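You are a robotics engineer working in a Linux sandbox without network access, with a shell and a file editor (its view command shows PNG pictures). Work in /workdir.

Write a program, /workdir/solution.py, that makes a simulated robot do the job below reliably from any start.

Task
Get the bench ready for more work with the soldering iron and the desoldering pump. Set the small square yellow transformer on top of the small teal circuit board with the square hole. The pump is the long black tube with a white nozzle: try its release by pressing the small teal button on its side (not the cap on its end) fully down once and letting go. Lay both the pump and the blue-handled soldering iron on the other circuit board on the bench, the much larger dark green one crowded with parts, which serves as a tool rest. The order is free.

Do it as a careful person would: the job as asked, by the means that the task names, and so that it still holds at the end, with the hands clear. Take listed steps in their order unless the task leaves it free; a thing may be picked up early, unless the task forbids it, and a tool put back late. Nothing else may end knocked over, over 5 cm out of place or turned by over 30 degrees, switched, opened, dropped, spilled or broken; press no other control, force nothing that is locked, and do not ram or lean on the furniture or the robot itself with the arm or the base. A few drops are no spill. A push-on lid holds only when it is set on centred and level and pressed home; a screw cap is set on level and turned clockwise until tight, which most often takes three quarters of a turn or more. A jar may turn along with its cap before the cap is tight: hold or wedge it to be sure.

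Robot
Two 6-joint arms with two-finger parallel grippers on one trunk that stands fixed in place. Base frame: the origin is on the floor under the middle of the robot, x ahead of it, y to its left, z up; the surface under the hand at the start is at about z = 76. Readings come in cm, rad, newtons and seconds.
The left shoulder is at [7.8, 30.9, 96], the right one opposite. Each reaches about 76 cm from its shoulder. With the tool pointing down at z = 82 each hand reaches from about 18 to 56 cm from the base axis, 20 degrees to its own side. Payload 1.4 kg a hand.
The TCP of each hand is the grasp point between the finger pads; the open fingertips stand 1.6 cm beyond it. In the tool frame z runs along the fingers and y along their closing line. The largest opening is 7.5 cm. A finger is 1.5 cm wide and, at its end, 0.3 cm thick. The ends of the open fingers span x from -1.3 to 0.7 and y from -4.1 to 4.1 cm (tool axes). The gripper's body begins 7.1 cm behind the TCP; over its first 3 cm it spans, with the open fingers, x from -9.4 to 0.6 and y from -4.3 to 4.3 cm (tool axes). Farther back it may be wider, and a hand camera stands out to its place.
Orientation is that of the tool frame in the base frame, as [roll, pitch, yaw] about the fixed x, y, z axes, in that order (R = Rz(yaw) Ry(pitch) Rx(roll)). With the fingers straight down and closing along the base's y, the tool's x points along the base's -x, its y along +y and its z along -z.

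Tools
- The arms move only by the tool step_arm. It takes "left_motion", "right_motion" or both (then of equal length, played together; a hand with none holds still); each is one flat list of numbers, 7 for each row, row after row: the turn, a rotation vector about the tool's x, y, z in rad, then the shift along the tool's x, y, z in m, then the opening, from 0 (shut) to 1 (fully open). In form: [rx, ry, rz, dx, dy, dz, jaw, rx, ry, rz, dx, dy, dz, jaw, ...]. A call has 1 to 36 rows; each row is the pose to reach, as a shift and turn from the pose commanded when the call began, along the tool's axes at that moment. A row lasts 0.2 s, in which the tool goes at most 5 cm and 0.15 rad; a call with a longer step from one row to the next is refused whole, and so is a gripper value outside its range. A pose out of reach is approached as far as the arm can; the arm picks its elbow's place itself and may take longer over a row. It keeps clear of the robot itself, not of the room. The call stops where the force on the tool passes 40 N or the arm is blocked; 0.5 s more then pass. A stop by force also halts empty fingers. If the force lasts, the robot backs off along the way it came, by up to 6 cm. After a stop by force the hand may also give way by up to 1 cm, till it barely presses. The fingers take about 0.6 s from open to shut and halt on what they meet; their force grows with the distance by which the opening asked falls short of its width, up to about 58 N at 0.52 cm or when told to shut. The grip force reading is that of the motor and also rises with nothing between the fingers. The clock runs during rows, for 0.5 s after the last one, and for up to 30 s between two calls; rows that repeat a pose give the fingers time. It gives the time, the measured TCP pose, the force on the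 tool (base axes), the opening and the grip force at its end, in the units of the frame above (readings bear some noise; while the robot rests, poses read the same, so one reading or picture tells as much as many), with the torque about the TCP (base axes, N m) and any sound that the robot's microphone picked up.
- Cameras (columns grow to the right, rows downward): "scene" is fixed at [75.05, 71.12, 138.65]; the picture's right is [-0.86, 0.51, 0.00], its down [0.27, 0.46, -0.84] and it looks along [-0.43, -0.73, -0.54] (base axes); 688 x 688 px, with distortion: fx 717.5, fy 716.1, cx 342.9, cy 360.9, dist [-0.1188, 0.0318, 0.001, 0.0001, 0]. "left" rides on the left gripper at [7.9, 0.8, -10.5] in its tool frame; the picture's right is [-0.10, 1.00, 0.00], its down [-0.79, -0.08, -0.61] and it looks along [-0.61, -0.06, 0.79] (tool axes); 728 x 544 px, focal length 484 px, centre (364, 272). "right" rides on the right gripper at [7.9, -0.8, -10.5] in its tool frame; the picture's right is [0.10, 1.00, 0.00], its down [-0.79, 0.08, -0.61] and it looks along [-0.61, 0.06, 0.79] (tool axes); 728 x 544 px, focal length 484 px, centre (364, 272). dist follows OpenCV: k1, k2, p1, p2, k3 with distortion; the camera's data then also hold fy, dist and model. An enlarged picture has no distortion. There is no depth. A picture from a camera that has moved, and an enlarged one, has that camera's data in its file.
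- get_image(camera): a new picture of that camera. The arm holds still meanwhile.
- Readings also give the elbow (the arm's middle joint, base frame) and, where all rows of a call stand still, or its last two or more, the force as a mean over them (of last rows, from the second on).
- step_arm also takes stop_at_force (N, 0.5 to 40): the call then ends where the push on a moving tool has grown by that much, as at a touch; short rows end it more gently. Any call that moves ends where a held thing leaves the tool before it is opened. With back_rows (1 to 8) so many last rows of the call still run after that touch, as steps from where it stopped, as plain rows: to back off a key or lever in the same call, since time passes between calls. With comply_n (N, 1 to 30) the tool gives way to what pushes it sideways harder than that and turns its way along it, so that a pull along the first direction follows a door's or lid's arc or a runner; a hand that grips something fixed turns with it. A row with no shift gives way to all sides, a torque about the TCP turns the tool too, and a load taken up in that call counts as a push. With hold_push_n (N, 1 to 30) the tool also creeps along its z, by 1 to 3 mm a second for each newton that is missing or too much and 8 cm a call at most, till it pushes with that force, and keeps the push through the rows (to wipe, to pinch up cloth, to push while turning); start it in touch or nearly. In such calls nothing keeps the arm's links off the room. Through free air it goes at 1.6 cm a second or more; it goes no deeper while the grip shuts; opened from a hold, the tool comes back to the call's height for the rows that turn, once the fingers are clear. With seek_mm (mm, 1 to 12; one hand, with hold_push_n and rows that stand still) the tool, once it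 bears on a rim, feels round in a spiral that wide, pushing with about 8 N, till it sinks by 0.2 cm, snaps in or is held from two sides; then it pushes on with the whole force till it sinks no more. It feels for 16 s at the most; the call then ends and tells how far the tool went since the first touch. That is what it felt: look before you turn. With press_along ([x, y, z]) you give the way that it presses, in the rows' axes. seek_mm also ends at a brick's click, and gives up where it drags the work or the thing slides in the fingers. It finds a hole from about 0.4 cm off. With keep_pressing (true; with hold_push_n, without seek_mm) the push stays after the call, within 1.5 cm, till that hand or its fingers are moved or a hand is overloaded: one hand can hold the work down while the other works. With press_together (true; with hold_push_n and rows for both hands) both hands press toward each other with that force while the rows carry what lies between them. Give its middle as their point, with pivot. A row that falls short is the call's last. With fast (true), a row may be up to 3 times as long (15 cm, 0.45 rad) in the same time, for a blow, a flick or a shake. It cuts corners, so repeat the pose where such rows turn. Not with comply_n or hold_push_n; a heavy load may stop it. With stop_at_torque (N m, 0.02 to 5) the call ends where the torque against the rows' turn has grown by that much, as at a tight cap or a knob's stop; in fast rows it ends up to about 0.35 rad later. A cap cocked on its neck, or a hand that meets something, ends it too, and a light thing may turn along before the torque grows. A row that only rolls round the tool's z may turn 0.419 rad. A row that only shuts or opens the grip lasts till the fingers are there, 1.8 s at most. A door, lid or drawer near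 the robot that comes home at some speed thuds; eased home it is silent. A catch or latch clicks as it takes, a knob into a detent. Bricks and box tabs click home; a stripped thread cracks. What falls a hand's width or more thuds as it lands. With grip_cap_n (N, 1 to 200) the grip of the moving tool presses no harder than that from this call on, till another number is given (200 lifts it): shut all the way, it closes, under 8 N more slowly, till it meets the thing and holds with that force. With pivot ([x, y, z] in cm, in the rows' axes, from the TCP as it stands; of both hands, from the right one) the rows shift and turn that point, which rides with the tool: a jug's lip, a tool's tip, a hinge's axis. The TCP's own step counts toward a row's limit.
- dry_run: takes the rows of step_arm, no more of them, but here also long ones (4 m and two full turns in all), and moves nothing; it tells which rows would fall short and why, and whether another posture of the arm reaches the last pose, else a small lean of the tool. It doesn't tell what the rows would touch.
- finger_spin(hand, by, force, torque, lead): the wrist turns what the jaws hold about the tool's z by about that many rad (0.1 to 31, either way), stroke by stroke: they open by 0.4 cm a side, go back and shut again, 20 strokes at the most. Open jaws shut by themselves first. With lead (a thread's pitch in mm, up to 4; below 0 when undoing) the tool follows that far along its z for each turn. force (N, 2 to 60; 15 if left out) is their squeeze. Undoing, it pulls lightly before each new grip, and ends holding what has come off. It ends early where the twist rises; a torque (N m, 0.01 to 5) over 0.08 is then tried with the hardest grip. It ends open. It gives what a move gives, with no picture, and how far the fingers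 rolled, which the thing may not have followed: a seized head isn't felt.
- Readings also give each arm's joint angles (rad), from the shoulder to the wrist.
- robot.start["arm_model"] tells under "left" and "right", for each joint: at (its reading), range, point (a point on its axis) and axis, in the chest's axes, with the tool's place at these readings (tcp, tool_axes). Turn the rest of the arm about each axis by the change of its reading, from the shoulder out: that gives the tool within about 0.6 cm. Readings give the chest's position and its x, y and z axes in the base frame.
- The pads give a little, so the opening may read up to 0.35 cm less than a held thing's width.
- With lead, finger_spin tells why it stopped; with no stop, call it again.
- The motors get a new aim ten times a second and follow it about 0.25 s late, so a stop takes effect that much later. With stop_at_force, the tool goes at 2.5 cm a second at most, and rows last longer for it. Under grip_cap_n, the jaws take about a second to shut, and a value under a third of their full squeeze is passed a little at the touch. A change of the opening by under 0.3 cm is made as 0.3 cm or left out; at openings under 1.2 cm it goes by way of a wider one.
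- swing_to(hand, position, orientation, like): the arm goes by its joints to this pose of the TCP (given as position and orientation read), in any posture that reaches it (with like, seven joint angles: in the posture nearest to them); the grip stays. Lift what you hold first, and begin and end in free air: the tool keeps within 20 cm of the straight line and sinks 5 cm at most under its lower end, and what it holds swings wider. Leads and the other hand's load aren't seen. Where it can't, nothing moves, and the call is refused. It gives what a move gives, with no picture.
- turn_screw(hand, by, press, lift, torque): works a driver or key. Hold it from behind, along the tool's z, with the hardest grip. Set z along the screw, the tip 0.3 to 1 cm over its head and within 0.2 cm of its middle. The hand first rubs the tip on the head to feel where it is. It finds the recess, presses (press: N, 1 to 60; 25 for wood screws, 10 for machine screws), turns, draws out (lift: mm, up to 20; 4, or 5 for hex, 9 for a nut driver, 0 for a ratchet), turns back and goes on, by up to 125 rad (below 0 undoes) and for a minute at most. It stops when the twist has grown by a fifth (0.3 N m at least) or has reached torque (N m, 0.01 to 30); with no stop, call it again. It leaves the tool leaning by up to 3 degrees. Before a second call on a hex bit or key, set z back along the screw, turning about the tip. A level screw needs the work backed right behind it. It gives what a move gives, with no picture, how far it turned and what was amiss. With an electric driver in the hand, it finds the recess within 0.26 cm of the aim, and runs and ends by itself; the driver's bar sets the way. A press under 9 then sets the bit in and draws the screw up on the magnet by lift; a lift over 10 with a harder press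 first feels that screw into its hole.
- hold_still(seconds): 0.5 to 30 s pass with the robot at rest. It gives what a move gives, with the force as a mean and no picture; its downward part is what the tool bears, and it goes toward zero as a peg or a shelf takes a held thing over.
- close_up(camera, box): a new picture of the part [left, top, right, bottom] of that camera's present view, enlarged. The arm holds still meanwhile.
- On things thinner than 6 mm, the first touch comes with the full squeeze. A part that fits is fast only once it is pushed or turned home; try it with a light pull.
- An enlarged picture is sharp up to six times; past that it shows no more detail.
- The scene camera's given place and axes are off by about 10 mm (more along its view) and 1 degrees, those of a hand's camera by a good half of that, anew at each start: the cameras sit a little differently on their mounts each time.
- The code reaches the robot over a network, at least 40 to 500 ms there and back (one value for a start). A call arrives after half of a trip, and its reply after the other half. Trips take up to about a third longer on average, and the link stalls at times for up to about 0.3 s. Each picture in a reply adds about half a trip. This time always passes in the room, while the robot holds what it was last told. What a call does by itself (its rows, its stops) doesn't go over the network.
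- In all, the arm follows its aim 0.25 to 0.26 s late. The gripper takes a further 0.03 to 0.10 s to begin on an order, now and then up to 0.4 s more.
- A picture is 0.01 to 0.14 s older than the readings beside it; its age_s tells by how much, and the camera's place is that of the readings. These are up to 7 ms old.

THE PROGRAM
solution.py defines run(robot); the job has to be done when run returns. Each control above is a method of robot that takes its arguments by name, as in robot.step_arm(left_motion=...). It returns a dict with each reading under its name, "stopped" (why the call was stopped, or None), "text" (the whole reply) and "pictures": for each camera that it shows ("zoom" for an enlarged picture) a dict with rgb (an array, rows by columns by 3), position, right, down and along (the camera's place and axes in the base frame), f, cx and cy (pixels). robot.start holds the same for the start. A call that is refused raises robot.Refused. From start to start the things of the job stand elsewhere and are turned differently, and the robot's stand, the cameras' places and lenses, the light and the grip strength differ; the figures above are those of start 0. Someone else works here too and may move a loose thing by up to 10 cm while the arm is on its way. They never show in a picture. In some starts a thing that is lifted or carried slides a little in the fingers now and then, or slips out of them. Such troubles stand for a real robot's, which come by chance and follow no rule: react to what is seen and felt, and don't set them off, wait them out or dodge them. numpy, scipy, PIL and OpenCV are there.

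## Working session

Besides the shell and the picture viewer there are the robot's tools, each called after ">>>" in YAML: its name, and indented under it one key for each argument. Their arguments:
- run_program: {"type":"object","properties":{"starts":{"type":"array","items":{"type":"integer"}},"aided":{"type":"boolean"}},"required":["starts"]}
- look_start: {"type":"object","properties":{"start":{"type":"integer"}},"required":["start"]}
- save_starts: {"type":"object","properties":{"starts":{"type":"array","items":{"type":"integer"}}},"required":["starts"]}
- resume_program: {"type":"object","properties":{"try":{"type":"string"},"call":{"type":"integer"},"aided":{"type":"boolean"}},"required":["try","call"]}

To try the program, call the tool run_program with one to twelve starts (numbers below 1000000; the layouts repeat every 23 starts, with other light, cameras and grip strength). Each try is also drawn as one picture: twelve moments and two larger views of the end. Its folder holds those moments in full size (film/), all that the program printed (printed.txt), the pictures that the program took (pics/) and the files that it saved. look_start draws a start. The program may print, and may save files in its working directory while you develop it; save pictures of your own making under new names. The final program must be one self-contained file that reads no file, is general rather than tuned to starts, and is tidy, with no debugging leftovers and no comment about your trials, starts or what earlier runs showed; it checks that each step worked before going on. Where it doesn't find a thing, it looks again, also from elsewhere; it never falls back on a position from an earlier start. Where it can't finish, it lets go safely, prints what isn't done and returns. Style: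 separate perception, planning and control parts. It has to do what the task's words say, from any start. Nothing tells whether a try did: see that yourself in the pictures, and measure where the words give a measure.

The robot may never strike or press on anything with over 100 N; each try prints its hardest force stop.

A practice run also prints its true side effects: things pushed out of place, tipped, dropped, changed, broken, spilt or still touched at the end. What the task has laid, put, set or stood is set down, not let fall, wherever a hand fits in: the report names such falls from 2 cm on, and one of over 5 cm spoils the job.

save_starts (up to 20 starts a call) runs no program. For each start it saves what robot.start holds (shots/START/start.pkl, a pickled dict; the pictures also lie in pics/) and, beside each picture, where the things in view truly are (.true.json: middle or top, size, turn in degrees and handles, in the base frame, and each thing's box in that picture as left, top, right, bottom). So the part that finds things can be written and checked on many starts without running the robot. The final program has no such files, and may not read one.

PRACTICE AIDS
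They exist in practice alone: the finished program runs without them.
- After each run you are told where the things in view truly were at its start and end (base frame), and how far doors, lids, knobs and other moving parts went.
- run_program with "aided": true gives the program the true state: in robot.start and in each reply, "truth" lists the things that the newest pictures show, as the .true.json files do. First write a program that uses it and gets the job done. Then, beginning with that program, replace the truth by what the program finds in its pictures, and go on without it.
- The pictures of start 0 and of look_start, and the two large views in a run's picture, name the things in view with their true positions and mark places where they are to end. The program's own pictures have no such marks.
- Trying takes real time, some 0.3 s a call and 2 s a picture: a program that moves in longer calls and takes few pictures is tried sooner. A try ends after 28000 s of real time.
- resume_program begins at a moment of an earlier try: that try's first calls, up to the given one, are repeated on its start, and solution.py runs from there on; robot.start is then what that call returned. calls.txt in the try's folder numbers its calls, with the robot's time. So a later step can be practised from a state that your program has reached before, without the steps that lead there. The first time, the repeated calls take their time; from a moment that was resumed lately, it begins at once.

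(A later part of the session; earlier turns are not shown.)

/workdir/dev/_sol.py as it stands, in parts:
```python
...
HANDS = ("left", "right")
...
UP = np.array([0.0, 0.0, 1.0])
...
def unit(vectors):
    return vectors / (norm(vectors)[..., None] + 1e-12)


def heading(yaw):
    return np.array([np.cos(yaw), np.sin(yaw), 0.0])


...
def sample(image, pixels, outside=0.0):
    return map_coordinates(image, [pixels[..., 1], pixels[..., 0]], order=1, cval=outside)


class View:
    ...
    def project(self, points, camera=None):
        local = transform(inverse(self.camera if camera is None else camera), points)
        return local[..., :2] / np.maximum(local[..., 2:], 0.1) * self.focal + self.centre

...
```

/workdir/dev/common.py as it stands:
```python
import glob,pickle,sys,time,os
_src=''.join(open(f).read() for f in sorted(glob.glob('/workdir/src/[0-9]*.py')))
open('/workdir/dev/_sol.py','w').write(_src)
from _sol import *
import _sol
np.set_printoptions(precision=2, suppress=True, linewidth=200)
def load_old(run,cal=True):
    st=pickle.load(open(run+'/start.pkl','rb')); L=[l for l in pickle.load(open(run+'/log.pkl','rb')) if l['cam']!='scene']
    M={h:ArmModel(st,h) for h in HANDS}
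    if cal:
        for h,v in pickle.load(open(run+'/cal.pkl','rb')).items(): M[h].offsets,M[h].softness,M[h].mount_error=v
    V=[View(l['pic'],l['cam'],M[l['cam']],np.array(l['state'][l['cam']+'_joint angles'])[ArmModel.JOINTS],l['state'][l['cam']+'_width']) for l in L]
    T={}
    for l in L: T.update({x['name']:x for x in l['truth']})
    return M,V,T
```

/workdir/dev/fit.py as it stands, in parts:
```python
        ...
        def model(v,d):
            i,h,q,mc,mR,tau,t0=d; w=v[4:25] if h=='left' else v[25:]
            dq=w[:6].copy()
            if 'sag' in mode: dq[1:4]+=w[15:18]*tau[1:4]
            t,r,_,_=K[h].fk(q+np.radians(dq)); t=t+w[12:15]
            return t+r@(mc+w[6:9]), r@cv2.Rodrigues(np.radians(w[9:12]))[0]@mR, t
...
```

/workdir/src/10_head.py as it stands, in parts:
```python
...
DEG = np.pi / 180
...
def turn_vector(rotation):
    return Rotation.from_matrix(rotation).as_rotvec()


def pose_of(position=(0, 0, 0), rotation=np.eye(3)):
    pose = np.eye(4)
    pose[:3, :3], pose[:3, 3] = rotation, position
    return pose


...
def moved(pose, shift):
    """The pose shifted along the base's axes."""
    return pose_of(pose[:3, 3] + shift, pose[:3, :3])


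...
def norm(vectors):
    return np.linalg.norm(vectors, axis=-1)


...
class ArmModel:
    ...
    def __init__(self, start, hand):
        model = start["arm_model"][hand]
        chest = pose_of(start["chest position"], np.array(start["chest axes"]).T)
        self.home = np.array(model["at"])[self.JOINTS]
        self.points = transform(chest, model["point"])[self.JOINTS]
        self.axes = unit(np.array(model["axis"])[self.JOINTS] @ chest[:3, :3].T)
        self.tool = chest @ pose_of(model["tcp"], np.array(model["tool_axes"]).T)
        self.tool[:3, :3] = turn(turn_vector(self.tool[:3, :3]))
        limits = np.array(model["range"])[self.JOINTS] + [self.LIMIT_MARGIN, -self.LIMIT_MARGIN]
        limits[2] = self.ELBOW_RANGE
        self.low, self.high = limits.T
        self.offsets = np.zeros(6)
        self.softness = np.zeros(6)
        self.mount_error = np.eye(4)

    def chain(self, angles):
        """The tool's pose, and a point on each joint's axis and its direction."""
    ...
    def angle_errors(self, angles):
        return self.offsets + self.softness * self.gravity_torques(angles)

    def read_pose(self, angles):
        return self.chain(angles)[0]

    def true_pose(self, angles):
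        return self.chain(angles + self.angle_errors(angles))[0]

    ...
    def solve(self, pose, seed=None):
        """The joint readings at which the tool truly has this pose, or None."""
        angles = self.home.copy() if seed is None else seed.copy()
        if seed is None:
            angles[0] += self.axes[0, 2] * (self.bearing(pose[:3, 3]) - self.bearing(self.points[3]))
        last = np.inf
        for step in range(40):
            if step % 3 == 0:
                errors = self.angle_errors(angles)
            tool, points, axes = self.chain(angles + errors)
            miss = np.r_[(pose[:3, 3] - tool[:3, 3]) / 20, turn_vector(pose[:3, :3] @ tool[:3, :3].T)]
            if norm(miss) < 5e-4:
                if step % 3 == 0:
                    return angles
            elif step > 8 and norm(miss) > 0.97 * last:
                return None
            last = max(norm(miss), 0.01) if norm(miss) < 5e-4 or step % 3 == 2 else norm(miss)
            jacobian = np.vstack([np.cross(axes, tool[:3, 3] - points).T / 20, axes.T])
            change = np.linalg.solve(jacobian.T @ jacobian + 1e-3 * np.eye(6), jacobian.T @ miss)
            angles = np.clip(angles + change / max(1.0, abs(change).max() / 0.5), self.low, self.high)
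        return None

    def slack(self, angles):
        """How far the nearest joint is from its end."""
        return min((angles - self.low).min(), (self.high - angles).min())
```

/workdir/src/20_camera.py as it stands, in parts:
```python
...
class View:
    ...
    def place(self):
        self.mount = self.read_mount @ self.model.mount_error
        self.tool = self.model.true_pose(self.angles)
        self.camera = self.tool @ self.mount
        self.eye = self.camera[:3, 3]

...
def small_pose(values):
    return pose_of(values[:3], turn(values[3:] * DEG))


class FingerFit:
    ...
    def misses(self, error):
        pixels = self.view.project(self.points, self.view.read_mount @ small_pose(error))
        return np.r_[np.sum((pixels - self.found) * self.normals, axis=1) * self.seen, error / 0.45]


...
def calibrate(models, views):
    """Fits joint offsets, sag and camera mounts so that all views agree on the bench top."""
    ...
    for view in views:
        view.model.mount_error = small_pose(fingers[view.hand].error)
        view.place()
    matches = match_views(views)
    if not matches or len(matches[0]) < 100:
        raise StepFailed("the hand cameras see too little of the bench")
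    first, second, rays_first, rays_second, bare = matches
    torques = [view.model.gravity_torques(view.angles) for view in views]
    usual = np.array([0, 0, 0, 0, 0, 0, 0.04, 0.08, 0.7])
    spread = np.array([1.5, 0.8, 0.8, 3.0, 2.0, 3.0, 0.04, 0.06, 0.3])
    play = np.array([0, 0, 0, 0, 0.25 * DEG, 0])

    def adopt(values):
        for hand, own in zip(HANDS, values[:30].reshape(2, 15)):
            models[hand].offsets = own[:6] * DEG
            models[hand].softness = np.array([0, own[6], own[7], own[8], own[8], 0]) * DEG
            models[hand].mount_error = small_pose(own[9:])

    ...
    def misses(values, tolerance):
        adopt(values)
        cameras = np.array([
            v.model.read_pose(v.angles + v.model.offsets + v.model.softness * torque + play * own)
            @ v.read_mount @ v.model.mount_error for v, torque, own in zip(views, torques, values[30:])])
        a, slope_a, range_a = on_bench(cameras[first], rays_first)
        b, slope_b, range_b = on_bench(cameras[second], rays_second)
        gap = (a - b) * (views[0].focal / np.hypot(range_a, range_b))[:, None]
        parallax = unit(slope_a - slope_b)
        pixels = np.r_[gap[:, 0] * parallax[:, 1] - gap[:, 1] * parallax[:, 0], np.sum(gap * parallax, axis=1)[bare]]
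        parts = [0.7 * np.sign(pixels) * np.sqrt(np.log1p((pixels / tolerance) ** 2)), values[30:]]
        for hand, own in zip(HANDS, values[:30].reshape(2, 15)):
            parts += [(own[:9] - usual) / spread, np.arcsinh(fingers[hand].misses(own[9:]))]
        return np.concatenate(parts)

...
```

View /workdir/dev/m.jpg

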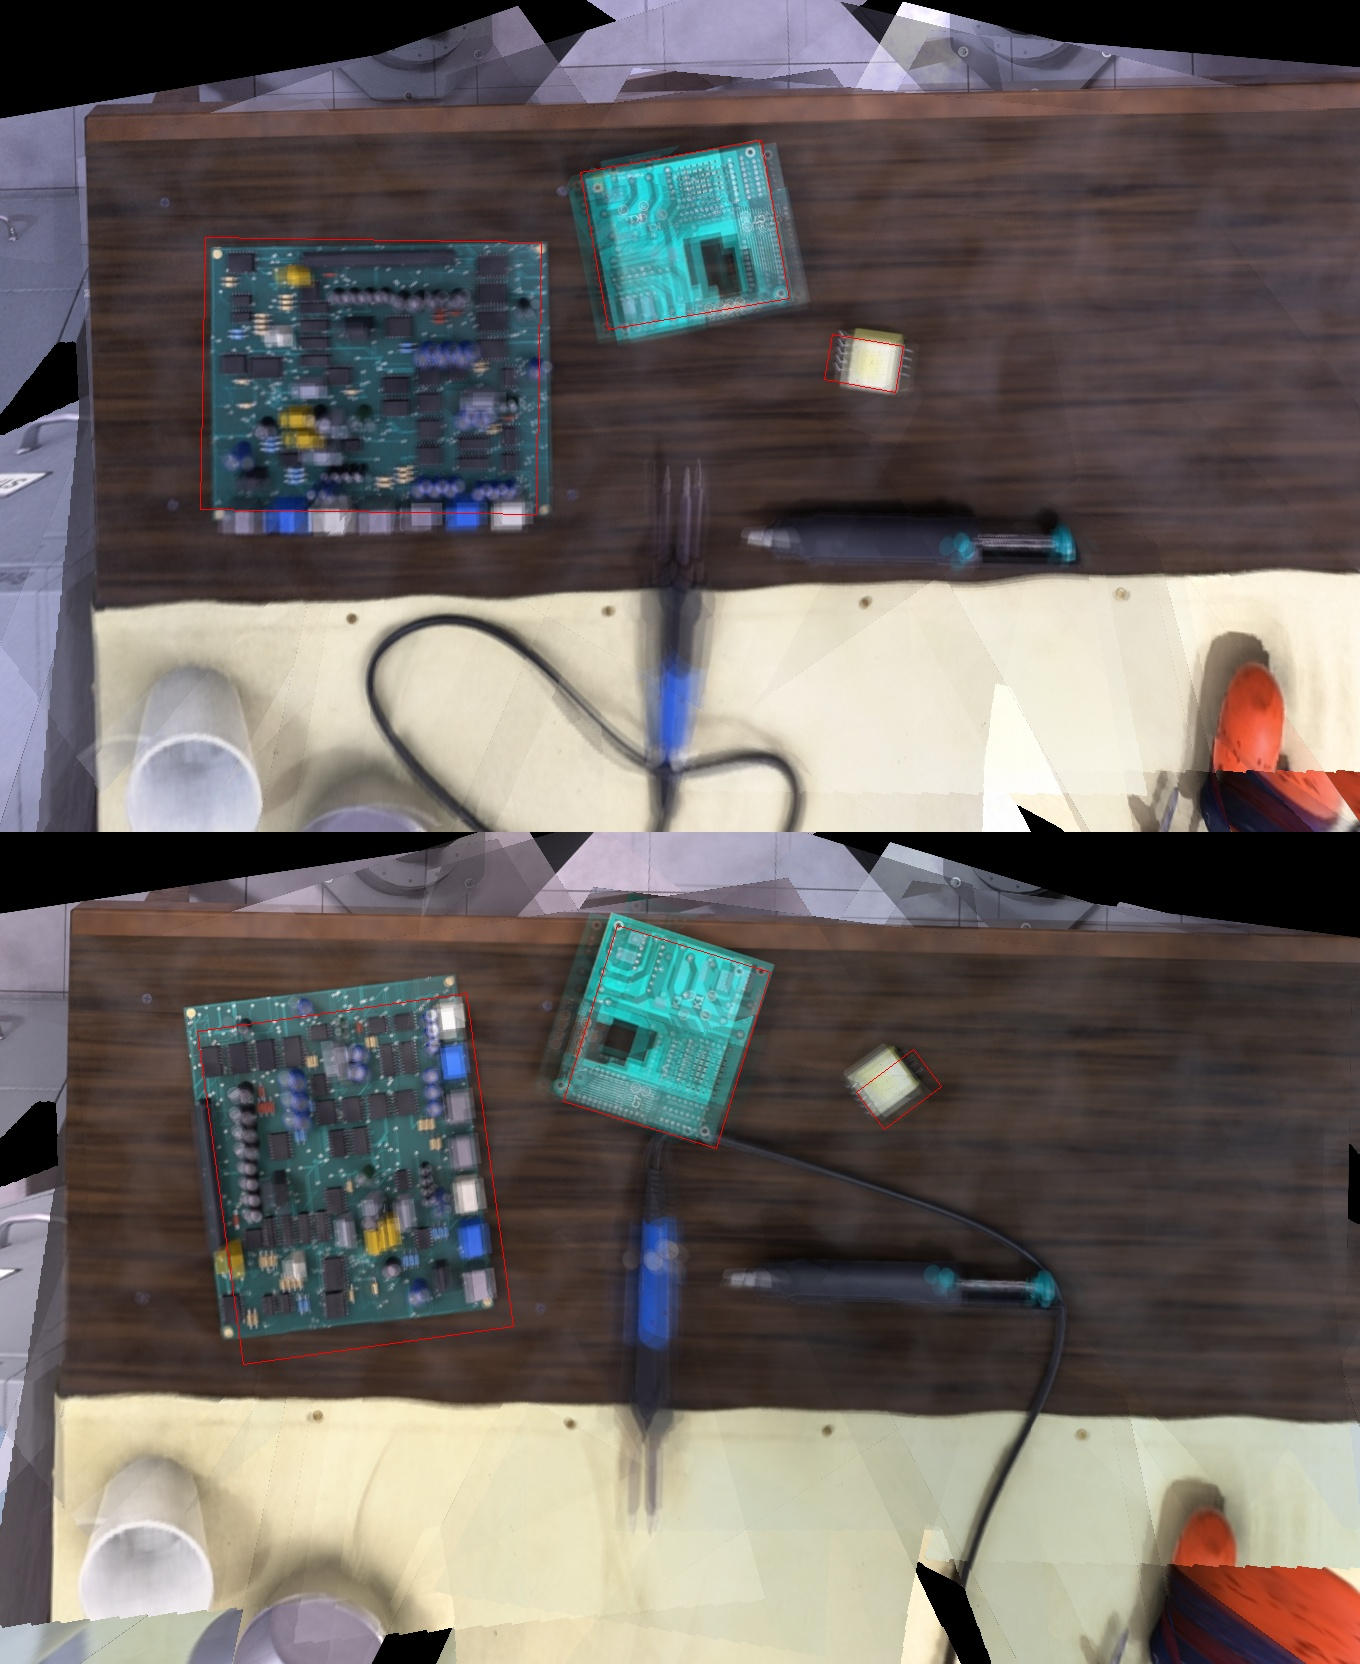

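```bash
cd /workdir/src && python3 - <<'E'
s=open('10_head.py').read()
s=s.replace("""        self.mount_error = np.eye(4)

    def chain""","""        self.base_shift = np.zeros(3)
        self.mount_error = np.eye(4)

    def chain""")
s=s.replace("return self.chain(angles + self.angle_errors(angles))[0]","return moved(self.read_pose(angles + self.angle_errors(angles)), self.base_shift)")
a=s.index("        last = np.inf\n"); b=s.index("    def slack")
s=s[:a]+'''        goal = moved(pose, -self.base_shift)
        for _ in range(2):
            errors, last = self.angle_errors(angles), np.inf
            for step in itertools.count():
                tool, points, axes = self.chain(angles + errors)
                miss = np.r_[(goal[:3, 3] - tool[:3, 3]) / 20, turn_vector(goal[:3, :3] @ tool[:3, :3].T)]
                if norm(miss) < 5e-4:
                    break
                if step > 30 or (step > 5 and norm(miss) > 0.95 * last):
                    return None
                last = norm(miss)
                jacobian = np.vstack([np.cross(axes, tool[:3, 3] - points).T / 20, axes.T])
                change = np.linalg.solve(jacobian.T @ jacobian + 1e-3 * np.eye(6), jacobian.T @ miss)
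                angles = np.clip(angles + change / max(1.0, abs(change).max() / 0.6), self.low, self.high)
        return angles

'''+s[b:]
open('10_head.py','w').write(s)
s=open('20_camera.py').read()
s=s.replace("0, 0.04, 0.08, 0.7])","0, 0.04, 0.08, 0.7, 0, 0, 0])").replace("0.04, 0.06, 0.3])","0.04, 0.06, 0.3, 0.6, 0.6, 0.6])")
s=s.replace("values[:30].reshape(2, 15)","values[:36].reshape(2, 18)").replace("values[30:]","values[36:]").replace("own[9:]","own[12:]").replace("own[:9]","own[:12]")
s=s.replace("            models[hand].mount_error = small_pose(own","            models[hand].base_shift = own[9:12]\n            models[hand].mount_error = small_pose(own")
s=s.replace("v.model.read_pose(v.angles + v.model.offsets + v.model.softness * torque + play * own)","pose_of(v.model.base_shift) @ v.model.read_pose(v.angles + v.model.offsets + v.model.softness * torque + play * own)")
s=s.replace("    adopt(values)\n    for view in views:\n        view.place()\n","    adopt(values)\n    for view in views:\n        view.place()\n    return misses(values, 0.7), len(first), bare.sum(), values\n")
open('20_camera.py','w').write(s)
E
cd ../dev && sed -i 's/M\[h\].softness,M\[h\].mount_error=v/M[h].softness,M[h].base_shift,M[h].mount_error=v/' common.py && cat > cal.py <<'E'
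from common import *
for run in sys.argv[1:]:
    M,V,T=load_old(run,False); t=time.time()
    r,n,nb,vals=calibrate(M,V)
    pickle.dump({h:(m.offsets,m.softness,m.base_shift,m.mount_error) for h,m in M.items()},open(run+'/cal.pkl','wb'))
    print(run,len(V),round(time.time()-t,1),n,nb,'med',np.median(abs(r[:n])).round(2),np.median(abs(r[n:n+nb])).round(2),'play',vals[36:].std().round(2))
    for h,m in M.items():
        d=np.array([v.tool[:3,3]-m.read_pose(v.angles)[:3,3] for v in V if v.hand==h])
        print('  ',h,m.offsets/DEG,m.softness[1:4]/DEG,m.base_shift,'dTCP',d.mean(0),'home',m.true_pose(m.home)[:3,3]-m.tool[:3,3])
E
cat > calall.sh <<'E'
export OMP_NUM_THREADS=1 OPENBLAS_NUM_THREADS=1
python3 cal.py ../runs/005_start{2,3,4,8} > a.txt & sleep 2; python3 cal.py ../runs/005_start{10,16,18,24} > b.txt; wait; cat a.txt b.txt
E
bash calall.sh
```

```text
../runs/005_start2 18 16.4 2093 870 med 0.41 0.7 play 0.41
   left [ 0.07 -1.15  0.71 -0.47  0.38  0.95] [0.07 0.01 1.05] [0.09 0.15 0.12] dTCP [-0.09  0.23  0.1 ] home [-0.09  0.2   0.11]
   right [ 0.66 -0.43  0.8  -2.64  0.27  1.13] [0.04 0.08 0.58] [-0.09 -0.15  0.49] dTCP [ 0.15  0.35 -0.02] home [ 0.15  0.45 -0.05]
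../runs/005_start3 18 14.9 2050 981 med 0.44 0.63 play 0.53
   left [-0.78 -1.91  1.45  2.61 -0.28  2.08] [0.13 0.03 0.8 ] [0.28 0.29 0.02] dTCP [-1.31  1.1   0.04] home [-1.39  0.96  0.13]
   right [ 1.05 -1.44  1.03 -0.79 -0.86  1.44] [0.09 0.04 0.39] [-0.28 -0.29  0.08] dTCP [-0.87  0.51 -0.  ] home [-1.02  0.21  0.02]
../runs/005_start4 18 12.3 2127 892 med 0.41 0.58 play 0.75
   left [-0.54 -1.54  1.13  0.14 -2.92 -1.94] [0.09 0.05 0.87] [0.18 0.29 0.16] dTCP [-0.64  0.19  0.16] home [-0.09 -0.48 -0.04]
   right [ 0.65 -1.45  1.44 -0.59  1.08  2.51] [ 0.06 -0.02  0.74] [-0.18 -0.29 -0.03] dTCP [-0.61 -0.19 -0.04] home [-0.55 -0.29 -0.1 ]
../runs/005_start8 18 12.0 1966 691 med 0.37 0.63 play 0.54
   left [-0.3  -1.52  1.32  0.55  0.62  0.53] [0.11 0.07 0.73] [ 0.31 -0.24  0.31] dTCP [-0.56  0.4   0.05] home [-0.54  0.38  0.09]
   right [ 1.75 -0.72  1.38 -2.34  3.24 -1.18] [ 0.05 -0.06  0.74] [-0.31  0.24  0.52] dTCP [-0.05  0.41  0.11] home [0.09 0.36 0.04]
../runs/005_start10 18 15.8 2444 1339 med 0.41 0.59 play 0.52
   left [-0.29 -2.17  1.61  1.32  2.24  1.25] [ 0.12 -0.05  0.78] [ 0.27  0.26 -0.15] dTCP [-0.54  1.31  0.01] home [-0.29  1.48 -0.01]
   right [ 1.51 -1.55  1.27 -3.74 -1.18  1.91] [0.08 0.13 0.35] [-0.27 -0.26  0.52] dTCP [-0.21  1.2   0.2 ] home [-0.05  1.18  0.11]
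../runs/005_start16 18 14.3 1996 967 med 0.38 0.63 play 0.48
   left [ 1.12 -1.12  1.3  -1.79 -0.75 -0.55] [ 0.08 -0.    0.73] [-0.19  0.1   0.38] dTCP [-0.48 -0.69  0.08] home [-0.51 -0.63  0.1 ]
   right [-0.14 -1.86  1.92  0.6   1.27 -2.85] [0.09 0.05 0.53] [ 0.19 -0.1   0.01] dTCP [-0.81 -1.11 -0.13] home [-0.81 -1.17 -0.12]
../runs/005_start18 18 12.3 2328 983 med 0.37 0.63 play 0.62
   left [ 1.11 -1.47  1.17 -4.72 -0.72  2.58] [ 0.06 -0.12  0.69] [-0.27  0.43  0.21] dTCP [ 0.92 -1.11  0.38] home [ 0.37 -1.42  0.34]
   right [-0.68 -1.81  1.45 -2.52 -0.12  0.29] [0.06 0.11 0.38] [ 0.27 -0.43  0.09] dTCP [ 0.54 -0.71 -0.02] home [ 0.6  -0.57 -0.16]
../runs/005_start24 18 13.4 2440 986 med 0.38 0.58 play 0.52
   left [-1.22 -1.42  1.32  1.61  0.22 -1.76] [ 0.09 -0.06  0.79] [ 0.47  0.53 -0.1 ] dTCP [-0.3   1.73 -0.03] home [-0.55  1.46  0.03]
   right [ 1.86 -0.41  0.2  -4.33 -1.45  3.54] [0.04 0.04 0.35] [-0.47 -0.53  0.19] dTCP [ 0.3   1.64 -0.02] home [-0.37  1.84  0.04]
```

```bash
cd /workdir/dev && export OMP_NUM_THREADS=1 OPENBLAS_NUM_THREADS=1 && cat > t.py <<'E'
from common import *
tiles=[]
for s in (2,3,4,8,10,16,18,24):
    M,V,T=load_old(f'../runs/005_start{s}')
    row=[]
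    for name,h,z,sz in (('small transformer','left',77.3,(6,7)),('desoldering pump','left',77.1,(6,24)),('soldering iron','right',77.1,(6,28))):
        t=T[name]; c=np.array(t['centre']); a=heading(t['yaw']*DEG); b=np.cross(UP,a); sc=30
        P=c+a*((np.arange(sz[1]*sc)/sc-sz[1]/2)[None,:,None])-b*((np.arange(sz[0]*sc)/sc-sz[0]/2)[:,None,None]); P[...,2]=z
        v=max([v for v in V if v.hand==h],key=lambda v:sample(v.free,v.project(P[60:120:9,::9])).mean()*3+unit(v.eye-c)[2])
        u=v.project(P).astype(np.float32); row.append(cv2.remap(v.rgb,u[...,0],u[...,1],cv2.INTER_CUBIC))
    tiles.append(np.hstack(row))
    for h in HANDS:
        cols=[]
        for v in V:
            if v.hand!=h: continue
            P=np.array(list(itertools.product(np.arange(30,48,1.),np.arange(-35,45,1.),[76]))); u=v.project(P); ok=sample(v.free,u)>0
            u=u[ok].astype(int); cols.append(np.median(v.rgb[u[:,1],u[:,0]],0))
        print(s,h,np.min(cols,0),np.median(cols,0),np.max(cols,0),end=' | ')
    print()
cv2.imwrite('m.jpg',np.vstack(tiles)[...,::-1])
E
python3 t.py
```

```text
2 left [41. 30. 31.] [55. 47. 48.] [72. 60. 60.] | 2 right [49. 51. 54.] [60. 55. 58.] [63.  64.  70.5] | 
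3 left [41.5 29.5 25. ] [75.  62.5 57. ] [85. 67. 64.] | 3 right [67.5 53.5 50. ] [72. 65. 61.] [83. 81. 82.] | 
4 left [39. 31. 26.] [77. 69. 63.] [84. 79. 74.] | 4 right [57. 54. 52.] [64. 66. 64.] [76. 84. 91.] | 
8 left [42.  30.5 29. ] [78. 63. 66.] [84. 75. 77.] | 8 right [51. 54. 59.] [63. 61. 65.] [75. 72. 75.] | 
10 left [42. 33. 30.] [79. 66. 65.] [88. 76. 75.] | 10 right [69. 55. 55.] [80. 68. 65.] [88. 78. 74.] | 
16 left [29.  24.5 20. ] [58. 52. 49.] [66. 58. 57.] | 16 right [59.  55.  53.5] [67. 64. 61.] [77. 74. 77.] | 
18 left [30. 19. 15.] [72. 55. 49.] [83. 64. 58.] | 18 right [57.  46.  42.5] [74. 62. 58.] [82. 69. 64.] | 
24 left [52. 39. 38.] [83. 70. 68.] [94. 80. 78.] | 24 right [67.  69.5 66.5] [75. 71. 71.] [85. 89. 95.] | 
```

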